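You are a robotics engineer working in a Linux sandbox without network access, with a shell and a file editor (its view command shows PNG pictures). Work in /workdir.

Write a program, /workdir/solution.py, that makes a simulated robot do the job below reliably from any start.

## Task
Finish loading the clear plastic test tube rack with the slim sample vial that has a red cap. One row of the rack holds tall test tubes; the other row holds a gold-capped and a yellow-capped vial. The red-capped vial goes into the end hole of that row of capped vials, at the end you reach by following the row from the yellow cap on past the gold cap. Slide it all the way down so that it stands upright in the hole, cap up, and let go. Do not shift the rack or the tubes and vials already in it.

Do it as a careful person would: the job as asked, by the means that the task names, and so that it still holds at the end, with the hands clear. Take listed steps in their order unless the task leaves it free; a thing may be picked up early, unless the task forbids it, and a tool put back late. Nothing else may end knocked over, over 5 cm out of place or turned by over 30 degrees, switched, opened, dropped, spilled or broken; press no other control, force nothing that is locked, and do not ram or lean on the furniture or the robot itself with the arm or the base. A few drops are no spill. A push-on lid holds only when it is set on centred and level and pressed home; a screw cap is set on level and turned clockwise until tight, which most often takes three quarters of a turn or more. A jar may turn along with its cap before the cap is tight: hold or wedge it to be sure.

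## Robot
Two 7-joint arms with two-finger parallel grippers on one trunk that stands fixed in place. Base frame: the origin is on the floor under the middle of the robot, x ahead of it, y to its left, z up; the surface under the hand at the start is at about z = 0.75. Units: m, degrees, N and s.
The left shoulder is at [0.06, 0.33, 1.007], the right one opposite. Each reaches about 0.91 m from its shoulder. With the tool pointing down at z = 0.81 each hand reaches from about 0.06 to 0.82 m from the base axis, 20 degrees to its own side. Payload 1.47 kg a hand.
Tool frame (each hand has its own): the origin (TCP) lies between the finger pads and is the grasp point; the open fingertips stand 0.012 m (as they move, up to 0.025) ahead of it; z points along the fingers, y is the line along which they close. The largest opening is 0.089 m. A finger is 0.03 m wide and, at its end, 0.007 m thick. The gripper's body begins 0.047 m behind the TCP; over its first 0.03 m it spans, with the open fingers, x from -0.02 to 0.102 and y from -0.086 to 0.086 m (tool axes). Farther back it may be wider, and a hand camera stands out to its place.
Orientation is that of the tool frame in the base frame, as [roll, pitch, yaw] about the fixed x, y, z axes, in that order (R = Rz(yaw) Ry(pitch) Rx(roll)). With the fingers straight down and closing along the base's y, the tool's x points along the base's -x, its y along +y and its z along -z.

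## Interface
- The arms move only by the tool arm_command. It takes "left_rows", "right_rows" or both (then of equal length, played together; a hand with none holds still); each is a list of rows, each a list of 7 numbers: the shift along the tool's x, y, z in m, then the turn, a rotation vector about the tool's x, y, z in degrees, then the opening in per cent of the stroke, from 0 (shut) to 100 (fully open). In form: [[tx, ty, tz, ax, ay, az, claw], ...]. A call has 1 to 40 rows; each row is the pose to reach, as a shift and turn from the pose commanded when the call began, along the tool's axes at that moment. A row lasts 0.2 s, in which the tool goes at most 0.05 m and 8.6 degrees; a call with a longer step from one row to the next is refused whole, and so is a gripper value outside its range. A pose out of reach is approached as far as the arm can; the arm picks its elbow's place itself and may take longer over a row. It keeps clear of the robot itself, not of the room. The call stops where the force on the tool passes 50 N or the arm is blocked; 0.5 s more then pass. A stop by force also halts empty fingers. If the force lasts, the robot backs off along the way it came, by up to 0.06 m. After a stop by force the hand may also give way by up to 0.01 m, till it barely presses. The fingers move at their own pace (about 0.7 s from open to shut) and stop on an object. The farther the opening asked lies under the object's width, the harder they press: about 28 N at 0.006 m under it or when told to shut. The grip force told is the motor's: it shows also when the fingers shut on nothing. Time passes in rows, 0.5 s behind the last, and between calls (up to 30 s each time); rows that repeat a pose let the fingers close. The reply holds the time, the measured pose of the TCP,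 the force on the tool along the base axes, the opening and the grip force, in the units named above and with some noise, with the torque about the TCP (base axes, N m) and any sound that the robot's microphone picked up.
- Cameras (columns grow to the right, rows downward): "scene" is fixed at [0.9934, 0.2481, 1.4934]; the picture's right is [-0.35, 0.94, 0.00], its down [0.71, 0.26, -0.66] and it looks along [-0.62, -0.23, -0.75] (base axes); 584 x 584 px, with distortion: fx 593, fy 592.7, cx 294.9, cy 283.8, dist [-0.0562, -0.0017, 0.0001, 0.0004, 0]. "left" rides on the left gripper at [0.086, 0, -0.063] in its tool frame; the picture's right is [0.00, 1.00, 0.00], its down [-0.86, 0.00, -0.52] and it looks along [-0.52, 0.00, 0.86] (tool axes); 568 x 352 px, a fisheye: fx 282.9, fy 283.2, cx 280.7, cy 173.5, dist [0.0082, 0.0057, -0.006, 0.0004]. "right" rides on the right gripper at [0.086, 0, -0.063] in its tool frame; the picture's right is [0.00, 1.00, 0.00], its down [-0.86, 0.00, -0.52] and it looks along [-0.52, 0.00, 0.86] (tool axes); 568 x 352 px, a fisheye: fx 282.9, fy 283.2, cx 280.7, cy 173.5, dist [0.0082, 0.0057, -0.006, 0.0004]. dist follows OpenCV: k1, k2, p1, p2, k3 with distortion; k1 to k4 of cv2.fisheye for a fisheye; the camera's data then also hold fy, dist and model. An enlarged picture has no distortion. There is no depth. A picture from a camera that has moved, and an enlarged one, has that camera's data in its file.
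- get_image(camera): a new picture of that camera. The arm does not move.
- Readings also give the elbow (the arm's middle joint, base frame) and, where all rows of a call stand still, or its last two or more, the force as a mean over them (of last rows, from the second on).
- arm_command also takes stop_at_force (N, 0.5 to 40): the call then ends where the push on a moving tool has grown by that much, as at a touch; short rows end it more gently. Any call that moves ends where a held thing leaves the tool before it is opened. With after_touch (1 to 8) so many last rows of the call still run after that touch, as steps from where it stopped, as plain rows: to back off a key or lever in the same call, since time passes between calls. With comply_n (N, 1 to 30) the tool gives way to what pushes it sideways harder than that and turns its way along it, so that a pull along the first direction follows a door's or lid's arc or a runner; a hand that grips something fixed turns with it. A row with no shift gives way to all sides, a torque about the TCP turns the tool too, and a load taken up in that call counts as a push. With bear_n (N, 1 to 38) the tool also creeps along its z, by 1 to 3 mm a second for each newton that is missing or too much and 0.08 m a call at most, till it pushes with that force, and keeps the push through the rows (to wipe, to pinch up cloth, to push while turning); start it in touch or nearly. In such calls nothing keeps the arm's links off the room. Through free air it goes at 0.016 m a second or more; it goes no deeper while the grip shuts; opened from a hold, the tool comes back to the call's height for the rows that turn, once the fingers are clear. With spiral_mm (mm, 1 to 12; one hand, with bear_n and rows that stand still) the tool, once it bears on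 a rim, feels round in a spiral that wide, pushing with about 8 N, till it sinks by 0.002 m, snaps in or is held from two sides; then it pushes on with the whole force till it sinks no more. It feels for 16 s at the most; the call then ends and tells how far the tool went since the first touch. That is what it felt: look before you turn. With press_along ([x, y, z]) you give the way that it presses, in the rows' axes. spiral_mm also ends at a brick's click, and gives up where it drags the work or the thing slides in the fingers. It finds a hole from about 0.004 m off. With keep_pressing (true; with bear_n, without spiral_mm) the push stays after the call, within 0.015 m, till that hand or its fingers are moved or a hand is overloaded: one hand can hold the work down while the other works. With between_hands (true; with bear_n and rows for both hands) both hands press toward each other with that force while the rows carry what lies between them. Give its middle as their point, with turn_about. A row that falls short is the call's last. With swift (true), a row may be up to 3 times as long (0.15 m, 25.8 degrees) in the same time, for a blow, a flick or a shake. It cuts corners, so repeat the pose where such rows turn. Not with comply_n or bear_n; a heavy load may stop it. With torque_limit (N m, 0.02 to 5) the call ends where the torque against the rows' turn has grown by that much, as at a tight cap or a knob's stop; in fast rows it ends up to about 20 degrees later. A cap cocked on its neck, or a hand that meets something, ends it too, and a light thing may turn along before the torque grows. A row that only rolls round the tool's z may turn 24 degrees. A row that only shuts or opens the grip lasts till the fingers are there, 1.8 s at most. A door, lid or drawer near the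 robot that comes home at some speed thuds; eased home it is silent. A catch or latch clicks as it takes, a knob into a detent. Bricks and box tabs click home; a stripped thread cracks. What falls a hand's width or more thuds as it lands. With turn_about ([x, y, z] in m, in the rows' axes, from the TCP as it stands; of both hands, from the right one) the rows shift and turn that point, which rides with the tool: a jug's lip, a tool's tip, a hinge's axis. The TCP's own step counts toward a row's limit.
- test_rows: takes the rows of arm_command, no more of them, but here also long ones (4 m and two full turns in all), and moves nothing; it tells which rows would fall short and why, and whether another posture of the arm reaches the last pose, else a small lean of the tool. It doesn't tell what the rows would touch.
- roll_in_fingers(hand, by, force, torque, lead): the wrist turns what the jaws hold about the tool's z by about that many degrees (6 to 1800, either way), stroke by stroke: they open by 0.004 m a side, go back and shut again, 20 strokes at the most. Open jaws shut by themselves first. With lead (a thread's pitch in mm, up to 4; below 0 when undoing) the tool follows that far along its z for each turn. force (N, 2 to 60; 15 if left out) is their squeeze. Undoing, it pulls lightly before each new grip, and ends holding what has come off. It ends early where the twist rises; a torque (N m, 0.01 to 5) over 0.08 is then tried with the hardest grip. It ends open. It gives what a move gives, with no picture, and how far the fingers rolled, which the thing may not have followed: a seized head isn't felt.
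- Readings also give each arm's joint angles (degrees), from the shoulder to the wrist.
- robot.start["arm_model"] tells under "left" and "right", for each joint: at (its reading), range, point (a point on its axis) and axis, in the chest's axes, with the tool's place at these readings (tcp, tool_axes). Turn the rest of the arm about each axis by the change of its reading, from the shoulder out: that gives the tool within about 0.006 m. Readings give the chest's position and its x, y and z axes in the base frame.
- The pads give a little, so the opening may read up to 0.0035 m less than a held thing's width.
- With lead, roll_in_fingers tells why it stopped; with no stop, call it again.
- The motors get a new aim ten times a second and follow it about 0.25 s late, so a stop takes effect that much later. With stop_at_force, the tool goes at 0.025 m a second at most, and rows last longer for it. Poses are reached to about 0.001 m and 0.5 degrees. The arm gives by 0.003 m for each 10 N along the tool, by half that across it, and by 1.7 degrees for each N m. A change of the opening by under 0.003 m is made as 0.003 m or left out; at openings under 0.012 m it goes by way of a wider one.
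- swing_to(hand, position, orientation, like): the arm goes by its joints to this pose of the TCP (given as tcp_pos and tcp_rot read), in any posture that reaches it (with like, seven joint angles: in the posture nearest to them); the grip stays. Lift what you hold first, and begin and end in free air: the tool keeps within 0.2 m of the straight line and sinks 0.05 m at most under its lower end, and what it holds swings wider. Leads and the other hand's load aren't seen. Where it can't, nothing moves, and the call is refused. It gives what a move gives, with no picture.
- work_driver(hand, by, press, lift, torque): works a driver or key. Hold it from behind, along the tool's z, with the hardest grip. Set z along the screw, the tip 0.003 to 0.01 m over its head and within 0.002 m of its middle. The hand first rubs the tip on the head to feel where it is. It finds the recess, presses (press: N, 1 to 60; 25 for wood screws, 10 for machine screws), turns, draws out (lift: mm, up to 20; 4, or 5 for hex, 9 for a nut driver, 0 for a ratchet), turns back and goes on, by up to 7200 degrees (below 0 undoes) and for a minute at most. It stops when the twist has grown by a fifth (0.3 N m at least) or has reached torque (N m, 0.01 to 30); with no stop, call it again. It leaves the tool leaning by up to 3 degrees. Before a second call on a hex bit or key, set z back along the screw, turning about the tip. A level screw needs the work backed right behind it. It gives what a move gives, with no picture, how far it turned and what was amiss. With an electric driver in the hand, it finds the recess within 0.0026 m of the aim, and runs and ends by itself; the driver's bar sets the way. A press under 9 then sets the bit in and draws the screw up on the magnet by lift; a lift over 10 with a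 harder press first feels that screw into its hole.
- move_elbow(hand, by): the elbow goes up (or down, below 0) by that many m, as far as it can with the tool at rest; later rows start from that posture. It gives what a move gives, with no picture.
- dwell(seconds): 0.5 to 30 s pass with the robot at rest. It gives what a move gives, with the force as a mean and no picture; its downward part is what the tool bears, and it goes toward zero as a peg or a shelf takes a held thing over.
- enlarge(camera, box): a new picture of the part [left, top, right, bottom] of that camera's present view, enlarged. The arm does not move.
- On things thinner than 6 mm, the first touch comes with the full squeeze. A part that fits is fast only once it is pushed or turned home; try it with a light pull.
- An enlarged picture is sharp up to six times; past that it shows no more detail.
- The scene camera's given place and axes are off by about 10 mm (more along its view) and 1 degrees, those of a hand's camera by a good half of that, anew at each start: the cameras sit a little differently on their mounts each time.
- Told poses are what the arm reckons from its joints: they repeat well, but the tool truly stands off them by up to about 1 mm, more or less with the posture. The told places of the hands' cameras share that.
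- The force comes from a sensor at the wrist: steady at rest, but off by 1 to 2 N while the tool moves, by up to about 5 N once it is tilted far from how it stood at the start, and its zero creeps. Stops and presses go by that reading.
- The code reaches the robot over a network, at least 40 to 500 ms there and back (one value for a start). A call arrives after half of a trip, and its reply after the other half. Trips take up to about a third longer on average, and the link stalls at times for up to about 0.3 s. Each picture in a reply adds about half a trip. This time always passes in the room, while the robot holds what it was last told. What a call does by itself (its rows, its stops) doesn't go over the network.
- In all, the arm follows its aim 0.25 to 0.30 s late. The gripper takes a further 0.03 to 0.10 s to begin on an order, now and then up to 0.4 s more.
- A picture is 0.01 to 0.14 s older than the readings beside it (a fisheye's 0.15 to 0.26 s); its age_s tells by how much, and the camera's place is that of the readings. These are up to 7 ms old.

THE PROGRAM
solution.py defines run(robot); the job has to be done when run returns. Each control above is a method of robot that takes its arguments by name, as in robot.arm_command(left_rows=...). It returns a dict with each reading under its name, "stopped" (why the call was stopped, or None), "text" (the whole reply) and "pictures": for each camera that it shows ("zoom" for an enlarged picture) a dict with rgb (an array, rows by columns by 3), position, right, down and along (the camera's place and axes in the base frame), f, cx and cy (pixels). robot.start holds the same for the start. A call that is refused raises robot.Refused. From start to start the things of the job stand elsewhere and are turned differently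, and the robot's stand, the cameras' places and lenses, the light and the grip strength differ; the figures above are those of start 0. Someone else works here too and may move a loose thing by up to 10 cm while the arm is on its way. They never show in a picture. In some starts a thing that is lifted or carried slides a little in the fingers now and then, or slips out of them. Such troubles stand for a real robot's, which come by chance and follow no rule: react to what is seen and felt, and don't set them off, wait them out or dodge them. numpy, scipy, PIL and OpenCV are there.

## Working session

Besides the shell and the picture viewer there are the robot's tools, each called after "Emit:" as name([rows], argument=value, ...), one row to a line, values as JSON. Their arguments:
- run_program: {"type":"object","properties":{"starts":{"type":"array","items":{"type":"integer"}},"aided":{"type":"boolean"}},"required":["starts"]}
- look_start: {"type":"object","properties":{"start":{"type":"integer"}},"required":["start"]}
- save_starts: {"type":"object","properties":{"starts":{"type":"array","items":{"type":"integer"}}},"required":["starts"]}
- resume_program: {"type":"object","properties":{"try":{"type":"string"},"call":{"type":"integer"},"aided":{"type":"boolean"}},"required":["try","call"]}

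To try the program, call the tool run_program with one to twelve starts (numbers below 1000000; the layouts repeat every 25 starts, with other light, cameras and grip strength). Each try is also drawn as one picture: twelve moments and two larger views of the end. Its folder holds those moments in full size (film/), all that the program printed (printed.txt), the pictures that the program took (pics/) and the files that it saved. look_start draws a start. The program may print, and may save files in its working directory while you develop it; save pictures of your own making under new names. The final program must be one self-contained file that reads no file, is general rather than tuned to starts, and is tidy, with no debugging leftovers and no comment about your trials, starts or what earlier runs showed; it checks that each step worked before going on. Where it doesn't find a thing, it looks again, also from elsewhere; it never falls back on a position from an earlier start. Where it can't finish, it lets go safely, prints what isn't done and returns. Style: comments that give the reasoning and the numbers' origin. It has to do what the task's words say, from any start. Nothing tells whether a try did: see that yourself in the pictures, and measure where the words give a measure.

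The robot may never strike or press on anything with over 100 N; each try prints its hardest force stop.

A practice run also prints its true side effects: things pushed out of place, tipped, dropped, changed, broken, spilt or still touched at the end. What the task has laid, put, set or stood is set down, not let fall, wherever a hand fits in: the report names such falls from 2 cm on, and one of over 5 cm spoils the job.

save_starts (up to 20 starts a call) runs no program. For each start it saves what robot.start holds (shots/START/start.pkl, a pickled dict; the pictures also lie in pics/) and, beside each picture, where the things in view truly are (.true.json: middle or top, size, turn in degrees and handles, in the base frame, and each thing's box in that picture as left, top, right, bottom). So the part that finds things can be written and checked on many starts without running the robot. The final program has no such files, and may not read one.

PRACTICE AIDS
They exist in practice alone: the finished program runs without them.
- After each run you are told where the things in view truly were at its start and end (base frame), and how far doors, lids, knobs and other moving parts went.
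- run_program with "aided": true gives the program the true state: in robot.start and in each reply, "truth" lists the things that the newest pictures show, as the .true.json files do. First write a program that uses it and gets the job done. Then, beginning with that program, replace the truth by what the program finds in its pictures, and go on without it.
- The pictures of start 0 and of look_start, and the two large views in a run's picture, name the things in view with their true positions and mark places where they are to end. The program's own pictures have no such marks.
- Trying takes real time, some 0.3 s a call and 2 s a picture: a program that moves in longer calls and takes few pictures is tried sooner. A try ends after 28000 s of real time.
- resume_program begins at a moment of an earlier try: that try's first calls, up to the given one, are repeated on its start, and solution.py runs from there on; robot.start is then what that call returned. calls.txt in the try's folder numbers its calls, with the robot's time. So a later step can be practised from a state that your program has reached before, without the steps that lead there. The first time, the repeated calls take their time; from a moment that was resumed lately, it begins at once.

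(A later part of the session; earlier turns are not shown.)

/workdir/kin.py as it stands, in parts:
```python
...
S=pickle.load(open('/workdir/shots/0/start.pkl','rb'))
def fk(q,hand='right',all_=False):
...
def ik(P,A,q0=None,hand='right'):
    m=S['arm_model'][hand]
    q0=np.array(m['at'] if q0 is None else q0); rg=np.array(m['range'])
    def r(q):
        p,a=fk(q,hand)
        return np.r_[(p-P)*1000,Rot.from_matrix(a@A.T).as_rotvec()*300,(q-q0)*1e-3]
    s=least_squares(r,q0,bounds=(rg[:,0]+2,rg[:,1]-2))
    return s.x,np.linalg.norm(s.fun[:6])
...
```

View /workdir/pics/a.png

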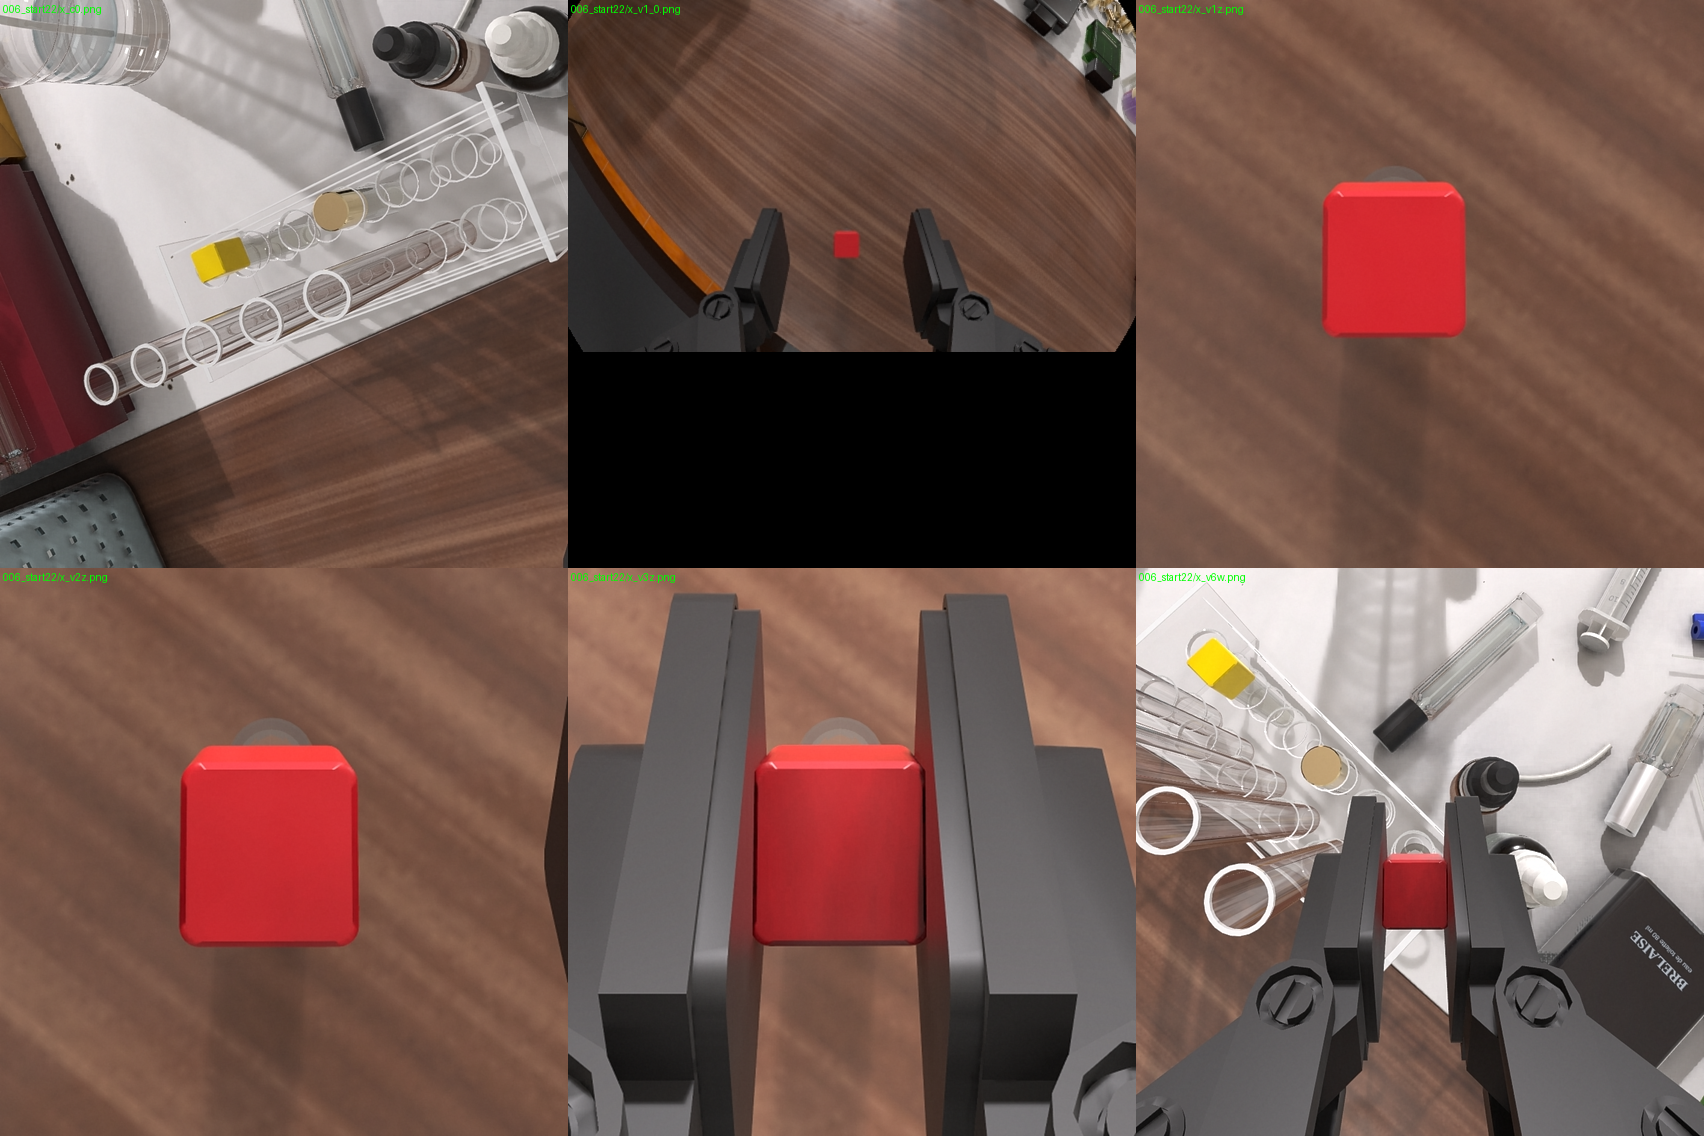

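View /workdir/pics/b.png

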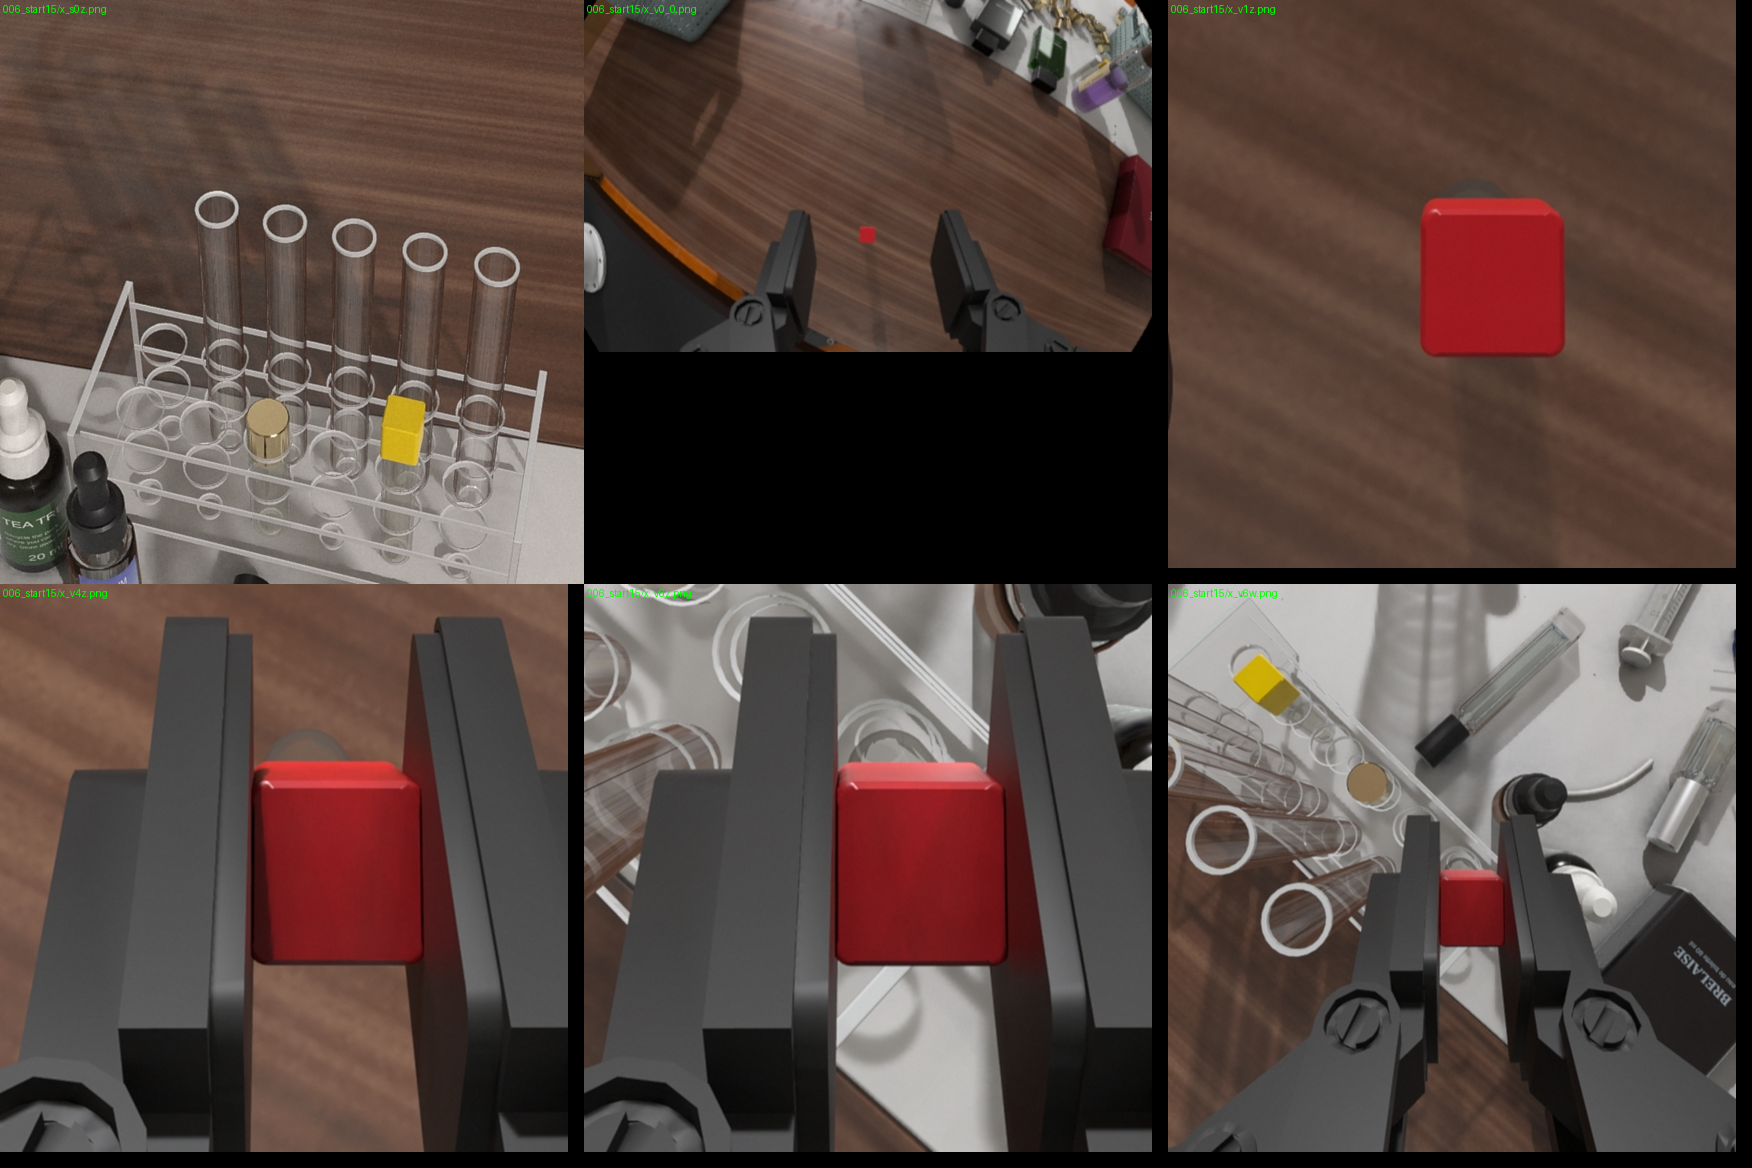

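```bash
cd /workdir && cat > t3.py <<'EOF'
import pickle,numpy as np,cv2
np.set_printoptions(precision=2,suppress=True,linewidth=220)
rows=[]
for s in (1,2,9,15,17,22,23,24):
    L=dict(pickle.load(open(f'runs/006_start{s}/log.pkl','rb')))
    r=[]
    for n in ('v2z','v3z','v5z','v6z'):
        im=L[n]['pictures']['zoom']['rgb'].astype(np.float32)
        im=cv2.GaussianBlur(im,(0,0),1)
        red=(im[...,0]-im[...,1:].max(-1))/(im[...,0]+15)
        c=cv2.applyColorMap(np.clip(red*255,0,255).astype(np.uint8),cv2.COLORMAP_TURBO)
        r.append(cv2.resize(c[100:460,100:460],(240,240)))
    rows.append(np.vstack(r))
cv2.imwrite('pics/a.png',np.hstack(rows))
# scene candidates
import json
for s in range(25):
    d=pickle.load(open(f'shots/{s}/start.pkl','rb'))
    out=[]
    for cam in ('scene','right','left'):
        im=d['pictures'][cam]['rgb'].astype(np.float32)
        red=(im[...,0]-im[...,1:].max(-1))/(im[...,0]+15)
        t=[t for t in json.load(open(f'shots/{s}/pics/000_{cam}.true.json'))['things'] if 'red-capped' in t['name']]
        n,lab,st,c=cv2.connectedComponentsWithStats((red>0.5).astype(np.uint8))
        o=[]
        for i in range(1,n):
            if st[i,4]<12: continue
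            hit=t and t[0]['box'][0]-3<c[i,0]<t[0]['box'][2]+3 and t[0]['box'][1]-3<c[i,1]<t[0]['box'][3]+3
            o.append(('*' if hit else '')+f"{st[i,4]}:{np.percentile(red[lab==i],70):.2f}:{np.median(im[lab==i][:,0]):.0f}")
        out.append(cam[0].upper()+('+' if t else '-')+' '+' '.join(o))
    print(s,' | '.join(out))
EOF
python3 t3.py
```

```text
0 S+ 12:0.51:103 72:0.51:102 198:0.51:99 18:0.50:98 607:0.55:58 176:0.71:186 | R+ 16:0.69:37 16:0.52:95 12:0.52:100 3489:0.53:99 105:0.74:124 | L+ 21:0.72:36 950:0.57:69 *168:0.75:182
1 S+ 168:0.72:176 62:0.52:77 142:0.53:75 27:0.52:48 | R+ *169:0.65:177 3384:0.52:92 | L+ 177:0.74:174 2180:0.56:89 29:0.53:42
2 S+ 495:0.51:106 1475:0.52:89 681:0.51:119 1038:0.51:127 64:0.51:113 817:0.51:123 15:0.50:106 209:0.52:143 27:0.51:121 13:0.51:139 14:0.51:136 40:0.51:137 21:0.51:136 28:0.51:142 101:0.51:142 43:0.51:140 37:0.51:140 31:0.51:142 14:0.51:140 147:0.51:144 140:0.75:174 3965:0.56:77 2426:0.57:73 | R+ 236:0.75:158 9427:0.56:94 687:0.52:122 39:0.51:136 26:0.51:132 14:0.51:132 105:0.53:103 20:0.55:130 17:0.62:47 | L+ 17:0.51:192 177:0.75:192 1974:0.57:95 14:0.52:50 38:0.53:134
3 S+ 81:0.51:102 22:0.51:80 15:0.51:116 126:0.51:102 22:0.52:83 13:0.51:103 18:0.51:107 21:0.51:97 128:0.52:82 90:0.52:81 19:0.51:119 13:0.51:104 5878:0.55:88 19:0.51:88 111:0.77:183 | R+ 222:0.72:158 4902:0.53:84 33:0.51:88 14:0.51:90 | L+ 224:0.70:194 605:0.54:53 59:0.52:56 12:0.51:76
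4 S+ 20:0.51:102 59:0.51:96 15:0.50:100 13:0.51:88 17:0.51:80 37:0.51:83 24:0.51:98 14:0.51:98 18:0.51:78 12:0.51:94 273:0.51:97 22:0.51:116 26:0.50:118 15:0.51:118 14:0.51:83 5392:0.53:85 154:0.73:198 | R+ 21:0.66:35 13:0.51:150 208:0.72:171 5422:0.54:93 17:0.52:92 14:0.51:96 15:0.53:72 | L+ 181:0.73:207 1800:0.56:93
5 S+ 237:0.73:161 77:0.54:65 | R+ 2778:0.53:83 74:0.74:127 17:0.51:89 | L+ 1517:0.58:91 167:0.75:171 26:0.52:122
6 S+ 14:0.51:92 21:0.51:75 17:0.51:88 12:0.51:76 12:0.51:82 1343:0.55:56 18:0.52:83 147:0.74:189 16:0.52:86 | R+ *138:0.65:175 227:0.53:71 155:0.54:44 42:0.53:49 44:0.53:49 | L+ 288:0.71:217 91:0.54:37 77:0.52:98
7 S+ 716:0.55:46 91:0.51:88 144:0.74:166 | R+ 711:0.54:49 *111:0.72:119 14:0.51:88 14:0.51:90 21:0.51:90 16:0.51:90 14:0.51:93 | L+ 31:0.52:144 16:0.51:138 13:0.51:146 19:0.51:141 1328:0.56:72 19:0.51:97 *142:0.75:160 16:0.52:50
8 S+ 155:0.75:185 219:0.55:68 1200:0.54:70 | R+ *246:0.70:224 5289:0.53:119 19:0.52:64 14:0.51:135 14:0.52:134 12:0.51:121 | L+ 246:0.74:188 1047:0.58:58 49:0.51:57 24:0.52:134
9 S+ 953:0.52:104 388:0.52:94 22:0.52:80 23:0.51:127 135:0.75:144 595:0.52:78 19:0.51:81 16:0.52:80 46:0.51:73 | R+ 52:0.51:156 41:0.52:137 42:0.51:138 172:0.51:135 17:0.57:48 13:0.52:151 13:0.51:138 17:0.51:151 5935:0.57:95 150:0.73:154 65:0.52:110 53:0.53:50 | L+ 58:0.51:151 2013:0.57:83 *148:0.75:138 135:0.56:48 72:0.53:98
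10 S+ 50:0.51:84 165:0.76:151 200:0.57:57 13:0.51:86 23:0.51:88 2040:0.54:62 | R+ 7135:0.55:84 *105:0.76:124 | L+ 17:0.51:145 2521:0.57:89 115:0.74:153 45:0.54:46 20:0.52:117
11 S+ 207:0.75:173 168:0.55:68 | R+ 271:0.71:167 6496:0.54:99 | L+ 154:0.72:170 1643:0.56:88 15:0.51:126
12 S+ 162:0.74:158 118:0.53:73 250:0.54:67 109:0.54:48 | R+ 197:0.70:166 4849:0.53:89 | L+ *169:0.71:171 844:0.55:53 16:0.51:91 141:0.51:96
13 S+ 152:0.69:159 88:0.52:60 274:0.53:42 | R+ 117:0.54:39 236:0.53:59 27:0.52:46 *136:0.71:114 17:0.52:41 | L+ 202:0.70:140 680:0.55:40
14 S+ 15:0.51:108 17:0.51:106 14:0.51:88 17:0.51:91 23:0.51:114 12:0.51:114 22:0.51:118 16:0.51:92 17:0.51:116 42:0.51:105 16:0.52:94 15:0.51:119 142:0.75:171 529:0.58:51 | R+ 15:0.52:102 14:0.51:167 13:0.53:102 19:0.53:99 *186:0.69:202 3134:0.54:106 45:0.52:115 154:0.52:114 | L+ 226:0.75:152 837:0.57:47 89:0.54:44 24:0.52:104
15 S+ 15:0.51:113 21:0.51:109 14:0.51:114 13:0.50:114 329:0.52:91 17:0.51:100 143:0.74:187 940:0.57:66 1350:0.54:86 | R+ 13:0.54:38 *167:0.68:194 4591:0.53:103 | L+ 29:0.51:200 185:0.75:170 2046:0.56:84 23:0.52:147
16 S+ 1442:0.56:83 35:0.53:70 303:0.76:145 | R+ 22:0.59:52 30:0.59:44 215:0.75:139 4254:0.54:77 200:0.52:85 28:0.52:81 | L+ 15:0.62:28 27:0.51:146 18:0.51:153 86:0.51:146 177:0.76:144 1471:0.57:67 150:0.56:44 64:0.52:99
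17 S+ 14:0.51:100 13:0.51:98 304:0.51:98 249:0.52:94 609:0.57:78 194:0.73:225 858:0.53:114 | R+ 3595:0.53:138 *62:0.75:162 | L+ 772:0.55:69 13:0.51:113 122:0.71:149 18:0.51:118
18 S+ 13:0.50:127 2165:0.54:110 18:0.51:128 26:0.51:128 18:0.51:128 138:0.67:240 | R+ *213:0.68:181 6472:0.54:91 | L+ 279:0.72:212 549:0.56:60
19 S+ 20:0.51:93 12:0.51:90 36:0.51:92 24:0.51:94 14:0.50:96 52:0.51:92 15:0.51:75 225:0.51:92 12:0.51:74 17:0.51:74 35:0.51:74 58:0.51:96 23:0.51:76 567:0.51:88 13:0.51:74 781:0.51:78 288:0.56:59 16:0.51:78 *33:0.70:158 297:0.52:96 1743:0.53:99 15:0.51:86 | R+ 256:0.72:168 5845:0.54:92 18:0.52:96 | L+ 154:0.71:190 662:0.54:57 58:0.52:64
20 S+ 678:0.52:92 40:0.52:95 127:0.74:171 779:0.55:71 394:0.53:87 33:0.55:45 | R+ 303:0.73:150 7078:0.57:85 | L+ 303:0.74:150 1282:0.55:55
21 S+ 15:0.51:106 188:0.52:104 22:0.52:104 310:0.52:101 21:0.51:98 13:0.51:98 23:0.51:96 15:0.51:95 4327:0.55:92 238:0.76:200 | R+ 13:0.54:35 5664:0.55:101 *64:0.72:130 | L+ 2034:0.55:78 155:0.72:164 39:0.53:42
22 S+ 78:0.52:85 23:0.51:120 807:0.52:104 19:0.51:94 15:0.51:121 15:0.52:97 14:0.51:98 14:0.57:34 31:0.51:87 26:0.51:86 149:0.52:86 50:0.52:84 12:0.55:33 23:0.52:84 61:0.52:82 16:0.52:84 12:0.57:35 20:0.51:85 38:0.52:82 12:0.58:34 1995:0.54:85 19:0.52:84 15:0.51:84 26:0.51:83 55:0.76:164 13:0.51:84 12:0.52:86 13:0.52:86 19:0.58:33 18:0.56:32 23:0.57:33 17:0.59:30 28:0.58:31 | R+ 267:0.71:211 7007:0.53:120 28:0.51:145 16:0.51:119 15:0.52:139 | L+ 13:0.50:228 15:0.51:227 268:0.51:211 35:0.50:223 20:0.50:224 177:0.69:235 2449:0.57:130 22:0.52:70 44:0.53:162
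23 S+ 293:0.54:119 33:0.51:151 179:0.52:154 13:0.51:157 89:0.51:160 21:0.51:157 94:0.51:160 35:0.51:156 68:0.51:162 181:0.74:184 293:0.57:76 587:0.56:83 | R+ 21:0.51:186 236:0.72:223 6558:0.56:109 17:0.52:57 68:0.51:121 18:0.52:143 22:0.52:93 | L+ 243:0.78:167 50:0.59:50 116:0.53:52 21:0.52:45 105:0.53:119
24 S+ 50:0.51:55 16:0.52:50 52:0.51:34 33:0.52:34 27:0.52:32 13:0.52:51 29:0.51:30 15:0.52:31 237:0.71:151 | R+ *69:0.68:139 | L+ 650:0.54:48 157:0.71:154
```

View /workdir/pics/a.png

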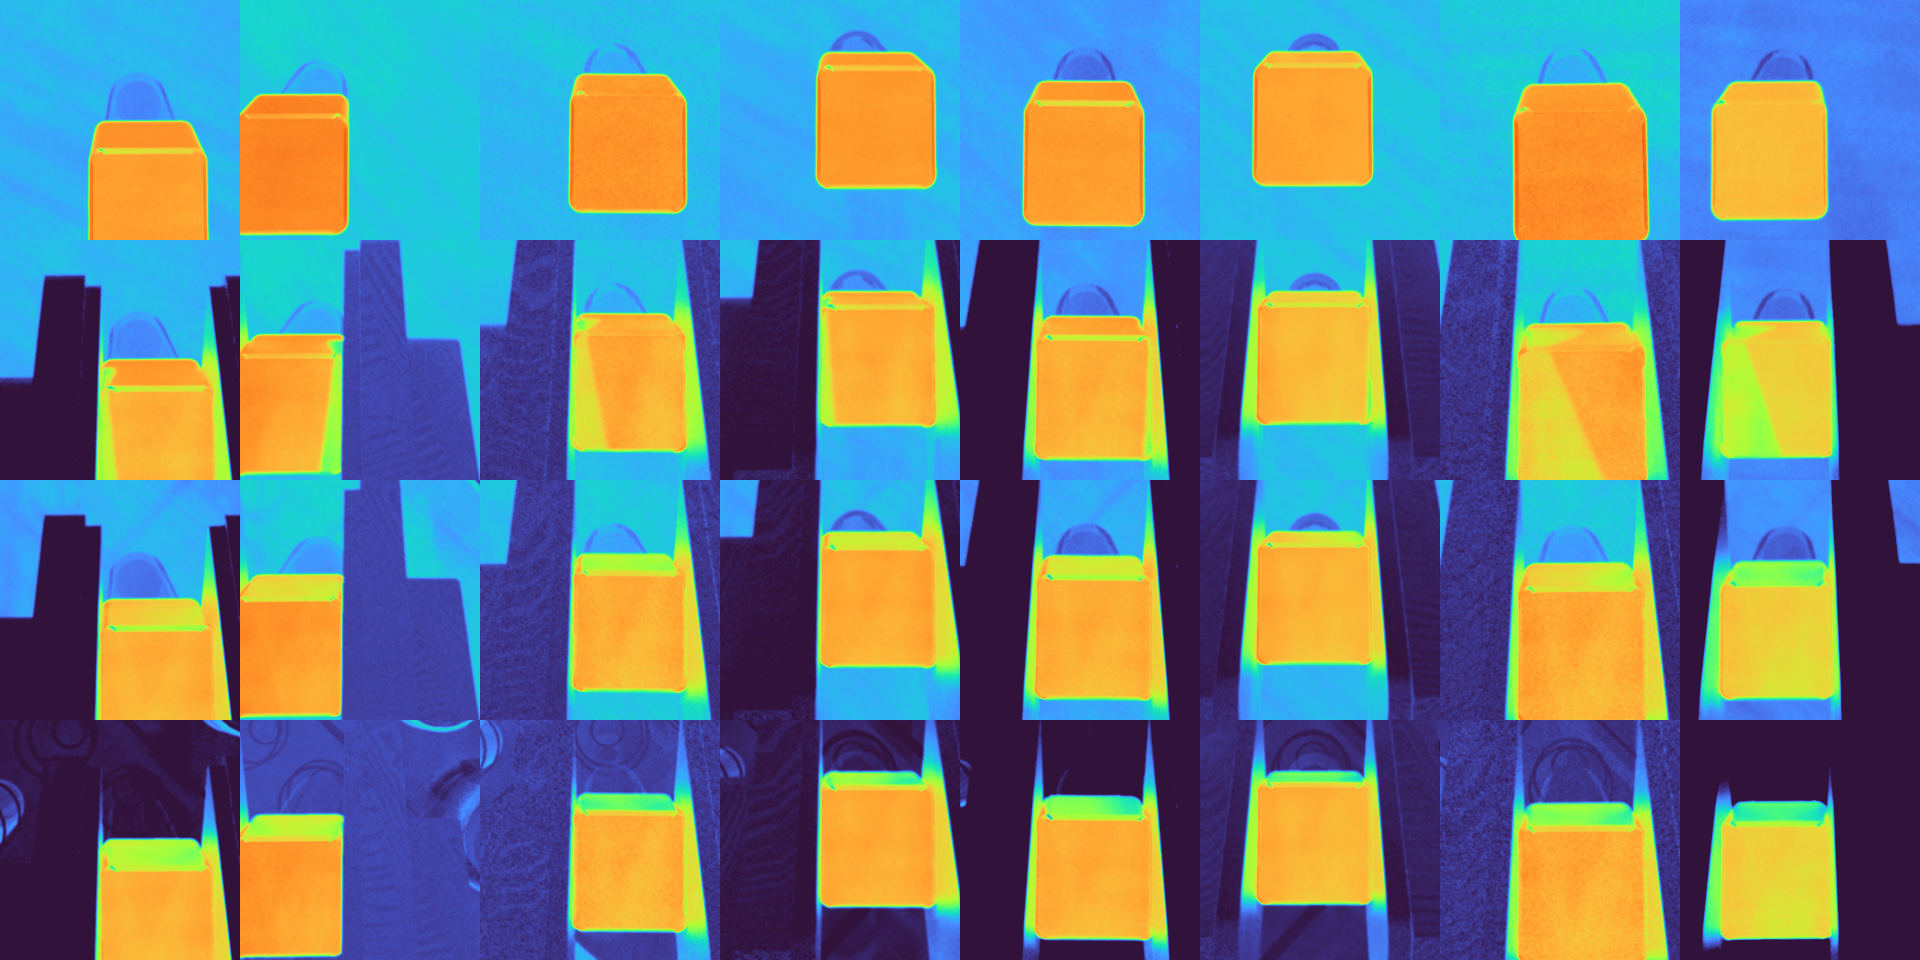

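```bash
cd /workdir && cat > t4.py <<'EOF'
from kin import *
from base import ori as O
np.set_printoptions(precision=0,suppress=True,linewidth=200)
m=S['arm_model']['right']; print(np.array(m['range']).T); print(np.round(fk([0]*7,all_=True)[2],3)*1000, fk([0]*7)[0]*1000)
G=np.array([-0.003,0,0.015])
for x,y in [(0.25,-0.15),(0.32,-0.1),(0.32,0.06),(0.45,-0.1),(0.45,0.06),(0.57,-0.1),(0.57,0.06),(0.6,0.16)]:
    print(x,y,'bearing',round(np.degrees(np.arctan2(y+0.33,x-0.06))))
    for h in range(-135,91,30):
        R=O(h,35); P=np.array([x,y,0.831])-R@G
        q,e=ik(P,R,[5,45,30,80,-30,25,0]); q2,e2=ik(P+[0,0,0.12],R,q)
        w=P-0.247*R[:,2]-[0.06,-0.33,1.007]
        print('  ',h,int(np.linalg.norm(w)*1000),int(e),q,int(e2),q2)
EOF
python3 t4.py; grep -h "^go\|^swing" runs/006_start{9,22}/printed.txt | cut -c1-150 | head -30
```

```text
[[-175. -116. -175.   -3. -175.  -95. -175.]
 [ 175.  118.  175.  181.  175.  178.  175.]]
[[  60. -330. 1007.]
 [  60. -330. 1007.]
 [  60. -330. 1300.]
 [ 112. -330. 1300.]
 [  35. -330. 1642.]
 [  35. -330. 1642.]
 [ -41. -330. 1740.]] [ -41. -330. 1889.]
0.25 -0.15 bearing 43
   -135 411 0 [128.  51. -91. 134.  36.  91. 141.] 0 [ 134.   50. -108.  125.   26.  107.  140.]
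   -105 397 0 [ 14.  -0.  40. 140. -12.  74. 166.] 0 [ 16. -14.  36. 130.  -6.  93. 155.]
   -75 358 0 [  4. -14.  59. 149. -14.  65. 143.] 0 [ 13. -30.  46. 139.  -7.  84. 128.]
   -45 299 0 [ 14. -33.  58. 162.  -7.  50. 115.] 0 [ 22. -47.  43. 152.  -5.  71. 100.]
   -15 226 0 [ 32. -47.  48. 177.  -4.  35.  89.] 0 [ 37. -62.  33. 166.  -5.  60.  74.]
   15 154 23 [108. -73. -56. 179. -90.  80. 101.] 0 [111. -88. -28. 171. -63.  95.  88.]
   45 120 0 [-158.   36.  166.  179. -121.  -14.   88.] 15 [-140.   45.  173.  155. -173.  -36.  163.]
   75 161 18 [-116.  116.   82.  179.  -90.   83.  -11.] 0 [-95. 112. 129. 172. -56.  83.   2.]
0.32 -0.1 bearing 41
   -135 496 0 [ 64.  18. -23. 118.   4.  81. 173.] 0 [ 81.  10. -41. 108.   3.  99. 173.]
   -105 479 0 [ 29.  15.  22. 122. -18.  79. 167.] 0 [ 29.   4.  23. 113. -14.  96. 160.]
   -75 435 0 [ 25.   8.  33. 132. -31.  71. 152.] 0 [ 26.  -5.  32. 124. -22.  86. 139.]
   -45 371 0 [ 12.  -6.  49. 147. -38.  54. 132.] 0 [ 21. -23.  39. 140. -22.  67. 111.]
   -15 295 0 [ -1. -31.  63. 164. -16.  23.  90.] 0 [ 16. -44.  41. 156.  -6.  45.  71.]
   15 228 0 [  6. -31.  50. 177.  -5.  -3.  48.] 0 [ 27. -52.  27. 168.   3.  30.  32.]
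   45 203 0 [ -86.   66.  100.  171. -107.   44.   58.] 0 [-86.  79. 129. 165. -73.  62.  44.]
   75 241 0 [-90.  52.  94. 167. -75.  19.  -2.] 0 [-95.  73. 123. 162. -51.  48.  -6.]
0.32 0.06 bearing 56
   -135 615 0 [ 81.  44. -38.  83.  24.  97. 173.] 0 [ 83.  40. -47.  72.  24. 114. 173.]
   -105 611 0 [ 54.  37.   9.  86. -12.  92. 171.] 0 [ 55.  32.   9.  75. -12. 108. 169.]
   -75 578 0 [ 55.  31.  15.  97. -27.  84. 155.] 0 [ 55.  24.  16.  88. -25.  99. 149.]
   -45 519 0 [ 48.  23.  25. 113. -43.  72. 141.] 0 [ 47.  12.  27. 106. -36.  84. 130.]
   -15 445 0 [ 35.  13.  36. 129. -57.  54. 126.] 0 [ 36.  -2.  35. 125. -39.  61. 107.]
   15 372 0 [ 21.   4.  41. 142. -73.  28. 110.] 0 [ 36. -15.  27. 141. -36.  34.  76.]
   45 327 0 [   6.    4.   43.  143. -101.    5.  102.] 0 [ 60. -18.  -4. 150. -28.  15.  36.]
   75 334 0 [-25.  16.  66. 151. -49.  -9.  11.] 0 [ -57.  -28.   82.  126. -108.  -55.   92.]
0.45 -0.1 bearing 31
   -135 598 0 [ 34.  34.   1.  90.  -7.  90. 171.] 0 [ 34.  28.   1.  80.  -7. 107. 170.]
   -105 569 0 [ 36.  29.   6. 100. -21.  83. 155.] 0 [ 36.  21.   6.  91. -20.  98. 150.]
   -75 514 0 [ 31.  20.  16. 115. -37.  71. 142.] 0 [ 31.  11.  17. 107. -32.  85. 132.]
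   -45 441 0 [ 20.  10.  26. 131. -52.  54. 128.] 0 [ 21.  -3.  26. 126. -38.  64. 110.]
   -15 367 0 [  7.   1.  31. 144. -68.  30. 112.] 0 [ 19. -16.  21. 142. -38.  38.  82.]
   15 315 0 [ -1.   0.  25. 146. -98.   5. 105.] 0 [ 40. -21.  -9. 151. -38.  20.  48.]
   45 314 0 [ -64.   28.   78.  146. -100.    6.   58.] 0 [-84.  54. 113. 147. -69.  38.  30.]
   75 364 0 [-70.  48.  82. 147. -52.  18. -24.] 0 [-82.  55. 107. 142. -41.  39. -23.]
0.45 0.06 bearing 45
   -135 700 0 [ 53.  65. -24.  38.  18. 114. 173.] 16 [ 51.  63. -31.  23.  24. 130. 173.]
   -105 684 0 [ 51.  55.   1.  55. -14. 103. 158.] 0 [ 57.  63. -21.  23.   0. 126. 147.]
   -75 639 0 [ 53.  42.   5.  78. -29.  86. 141.] 0 [ 54.  37.   5.  68. -28. 100. 135.]
   -45 572 0 [ 46.  31.  14. 100. -45.  68. 128.] 0 [ 46.  22.  16.  93. -40.  80. 119.]
   -15 496 0 [ 33.  21.  24. 118. -61.  48. 115.] 0 [ 32.   9.  26. 114. -47.  56.  99.]
   15 431 0 [ 20.  16.  28. 128. -78.  24.  99.] 0 [ 21.  -0.  28. 128. -42.  28.  67.]
   45 405 0 [ 15.  18.  21. 129. -83.  -1.  71.] 0 [ 31.  -3.  14. 136.   2.  12.  -2.]
   75 431 0 [-26.  35.  61. 133. -41.   6. -11.] 0 [-48.  36.  92. 129. -35.  26. -12.]
0.57 -0.1 bearing 24
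   -135 700 0 [ 29.  63.  -1.  40.  -9. 110. 163.] 14 [ 33.  62. -15.  23.   0. 127. 157.]
   -105 664 0 [ 37.  48.  -4.  68. -20.  91. 143.] 0 [ 37.  45.  -5.  54. -20. 107. 137.]
   -75 602 0 [ 35.  35.   2.  92. -35.  72. 129.] 0 [ 36.  27.   3.  84. -33.  85. 121.]
   -45 527 0 [ 26.  24.  11. 111. -52.  52. 117.] 0 [ 25.  14.  13. 106. -43.  63. 104.]
   -15 456 0 [ 14.  17.  16. 124. -69.  29. 102.] 0 [ 13.   3.  18. 123. -45.  37.  79.]
   15 416 0 [  5.  17.  13. 128. -81.   4.  81.] 0 [ 11.  -1.  13. 133. -21.  14.  27.]
   45 426 0 [-33.  26.  49. 134. -35.  -1.  -2.] 0 [-68.  27.  90. 130. -32.  20.  -3.]
   75 481 0 [-52.  51.  71. 124. -36.  25. -40.] 0 [-62.  47.  89. 119. -29.  40. -39.]
0.57 0.06 bearing 37
   -135 789 64 [ 40.  72.  -5.  23.   1. 112. 172.] 84 [ 41.  63.  -6.  23.   0. 119. 171.]
   -105 765 41 [ 49.  74. -22.  23.   0. 108. 143.] 59 [ 51.  64. -25.  23.   0. 116. 139.]
   -75 712 0 [ 49.  66.   1.  38. -29.  97. 126.] 11 [ 57.  66. -36.  23.   0. 108. 111.]
   -45 640 0 [ 46.  43.   4.  80. -42.  67. 114.] 0 [ 46.  36.   5.  72. -39.  79. 106.]
   -15 565 0 [ 36.  32.  11. 101. -57.  43. 101.] 0 [ 34.  22.  15.  97. -47.  53.  88.]
   15 510 0 [ 28.  28.  10. 111. -65.  18.  79.] 0 [ 21.  15.  20. 110. -42.  28.  57.]
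   45 497 0 [ 13.  29.  21. 118. -32.   1.  15.] 0 [ -1.  17.  39. 115. -13.  17.  -0.]
   75 534 0 [-20.  49.  57. 110. -34.  19. -27.] 0 [-29.  41.  72. 106. -26.  33. -28.]
0.6 0.16 bearing 42
   -135 877 131 [ 47.  73. -21.  23.  17. 104. 173.] 150 [ 47.  64. -20.  23.  15. 111. 173.]
   -105 858 112 [ 52.  74. -20.  23.   1. 100. 147.] 129 [ 54.  65. -23.  23.   0. 107. 143.]
   -75 808 68 [ 58.  76. -31.  23.   0.  94. 120.] 83 [ 59.  67. -35.  23.   0. 100. 115.]
   -45 738 10 [ 60.  78. -36.  23.   0.  84.  95.] 24 [ 61.  68. -39.  23.   0.  91.  90.]
   -15 662 0 [ 48.  50.   4.  71. -46.  53.  91.] 0 [ 47.  43.   7.  64. -41.  64.  82.]
   15 602 0 [ 39.  42.   6.  89. -49.  26.  68.] 0 [ 36.  32.  13.  85. -40.  38.  56.]
   45 582 0 [ 23.  42.  20.  95. -35.  12.  21.] 0 [ 17.  32.  29.  92. -26.  26.  13.]
   75 611 0 [  1.  56.  49.  88. -30.  25. -25.] 0 [ -2.  47.  56.  84. -25.  38. -25.]
go [0.36 0.4  1.1 ] err [-0.4  0.   0.5] [-0.3  0.  -0. ] [47.6, -46.6, -37.0, 122.8, -25.9, 96.5, -163.1] None [0.0, -0.4, 0.3] 0.0888 t 1.9 
swing [ 0.667 -0.02   1.024] [-3.2, 20.8, 34.4, 98.9, -24.1, 30.0, 78.2] None
go [0.668  0.0114 0.9965] err [ 0.4  0.3 -0.3] [-0.12  0.03  0.04] [-16.4, 31.4, 50.9, 100.3, -34.2, 21.9, 9.2] None [-0.4, 0.2, -0.3] 0.0888 t 11.3 
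go [0.6323 0.0294 1.0237] err [0.5 0.  0.1] [-0.01 -0.17  0.06] [-26.1, 36.9, 70.0, 97.7, -43.5, 37.2, -48.5] None [-0.1, -0.1, 0.0] 0.0888 t 14.5 
go [ 0.5141 -0.0945  0.9944] err [-0.1 -0.2  0.6] [ 0.14 -0.16 -0.14] [-105.8, 17.6, 131.9, 139.7, -54.4, 18.2, 50.4] None [0.3, 0.0, 0.1] 0.0888 t 18
go [ 0.5141 -0.0945  0.8944] err [-0.1 -0.3  0.7] [ 0.03 -0.09 -0.  ] [-108.8, -5.6, 126.0, 136.4, -90.7, -5.2, 91.6] None [-0.3, 0.4, 0.5] 0.05 t 21.
go [ 0.5141 -0.0945  0.8444] err [-0.2  0.2  0.6] [ 0.03 -0.09 -0.  ] [-144.6, -12.5, 166.8, 127.1, -139.2, -0.8, 143.0] None [0.1, 0.2, 0.5] 0.05 t 2
go [ 0.5141 -0.0945  0.8844] err [-0.2  0.1  0.1] [ 0.   0.  -0.1] [-111.9, -9.8, 129.7, 130.0, -115.6, -7.6, 119.4] None [0.3, -0.1, -0.4] 0.0135 t 2
go [ 0.6184 -0.0997  0.9514] err [ 0.8 -0.6 -0.1] [ 0.18  0.02 -0.17] [-138.0, -29.8, 137.4, 95.5, -113.9, -42.7, 105.6] None [-0.1, 0.4, -0.2] 0.0135
go [ 0.7184 -0.0147  0.9514] err [-9.3 -7.5 -0.6] [ 0.06 -0.08 -0.  ] [-149.7, -67.5, 120.8, 28.6, -103.2, -63.5, 141.4] None [-0.1, 0.1, 0.1] 0.0135 
go [ 0.7184 -0.0147  0.9214] err [-9.6 -8.1 -0. ] [ 0.13 -0.15  0.  ] [-142.6, -64.7, 120.8, 46.9, -98.9, -58.8, 129.3] None [-0.4, 0.3, -0.1] 0.0135 
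go [ 0.7184 -0.0147  0.8564] err [-9.9 -7.5 54.3] [ 0.12 -0.03  0.06] [-141.7, -64.9, 121.0, 49.3, -97.9, -57.8, 127.3] stopped in row 4 (right hand):
go [ 0.684  -0.0431  0.9789] err [ 0.7 -0.  -0.5] [0. 0. 0.] [-137.2, -56.5, 116.2, 57.7, -99.8, -62.9, 125.4] None [-0.4, -0.2, -0.3] 0.024 t 41.0 
go [ 0.7086 -0.0223  1.0407] err [-14.1 -12.1 -36.7] [-0.12  0.03 -0.06] [-149.9, -63.7, 116.0, 27.3, -101.3, -69.4, 143.4] None [-0.3, 0.0, -0.3] 0.0
go [0.36 0.4  1.1 ] err [ 0.1  0.3 -0.2] [-0.1 -0.  -0. ] [49.3, -47.5, -37.7, 122.8, -27.0, 97.1, -161.9] None [-0.5, -0.6, 0.0] 0.0888 t 2.1 
swing [0.667 0.03  1.024] [20.9, 22.9, 12.2, 92.2, -15.4, 31.5, 76.4] None
go [0.668  0.0614 0.9965] err [-0.4 -0.2  0.2] [-0.11 -0.22  0.21] [4.0, 29.5, 32.5, 94.9, -21.4, 20.7, 4.7] None [0.1, -0.1, 0.1] 0.0888 t 11.8 
go [0.6323 0.0794 1.0237] err [ 0.1  0.  -0.3] [-0.07  0.01 -0.18] [-7.3, 32.0, 51.8, 91.6, -31.4, 34.6, -51.9] None [0.0, -0.4, 0.1] 0.0888 t 15.2 
go [ 0.3271 -0.0284  0.9944] err [ 0.3 -1.1 -0. ] [-0.   -0.13 -0.16] [3.1, -54.3, 51.2, 157.6, 61.0, 32.1, -27.9] None [0.2, 0.3, 0.4] 0.0888 t 18.6 
go [ 0.3271 -0.0284  0.8944] err [-0.3 -0.1  0.7] [ 0.06 -0.08  0.  ] [0.3, -29.3, 68.9, 157.6, 95.9, 3.9, -56.8] None [0.0, 0.0, 0.2] 0.05 t 22.1 
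go [ 0.3271 -0.0284  0.8444] err [ 0.4  0.3 -0. ] [-0.   -0.13 -0.06] [-20.5, -38.8, 89.8, 154.3, 122.8, 14.4, -76.0] None [-0.1, -0.1, 0.2] 0.05 t 25
go [ 0.3271 -0.0284  0.8844] err [-0.2  0.5 -0. ] [-0.   -0.13 -0.06] [-4.3, -27.4, 73.5, 155.4, 106.2, 2.7, -67.2] None [-0.1, 0.0, 0.6] 0.0137 t 29.
go [ 0.6184 -0.0497  0.9514] err [ 0.1  0.1 -0.5] [-0.07  0.2   0.16] [-15.9, 16.6, 43.0, 122.3, 3.0, 7.1, -21.0] None [0.1, -0.1, 0.5] 0.0137 t 32.8 
go [0.7184 0.0353 0.9514] err [-0.7  0.5  0.5] [-0.13  0.15  0.1 ] [9.1, 37.0, 23.3, 88.4, -9.9, 18.3, -8.5] None [-0.2, -0.1, 0.1] 0.0137 t 35.5 
go [0.7184 0.0353 0.9214] err [-0.2 -0.5 -0.6] [-0.13  0.15  0.1 ] [9.6, 39.4, 22.3, 89.7, -10.6, 14.6, -8.5] None [-0.2, -0.1, 0.2] 0.0137 t 36.8 
go [0.7184 0.0353 0.8564] err [0.  0.4 0.2] [-0.13  0.15  0.1 ] [11.6, 45.6, 19.5, 90.5, -11.9, 7.4, -8.1] None [0.1, -0.2, 0.1] 0.0137 t 41.2 
go [0.7184 0.0353 0.8464] err [0.3 0.1 5.1] [-0.13  0.15  0.1 ] [11.7, 46.2, 19.4, 90.3, -12.0, 7.0, -8.2] stopped in row 9 (right hand): the force on
go [0.6941 0.0148 0.9198] err [-0.6 -0.1 -0.5] [0. 0. 0.] [5.9, 34.2, 24.4, 99.3, -9.8, 10.6, -9.3] None [0.1, -0.2, 0.1] 0.0239 t 48.0 
go [0.7186 0.0354 0.9814] err [-0.4 -0.4  0.2] [0. 0. 0.] [8.4, 35.0, 24.5, 86.6, -9.3, 22.1, -8.7] None [-0.1, -0.3, 0.3] 0.0239 t 49.7 
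```

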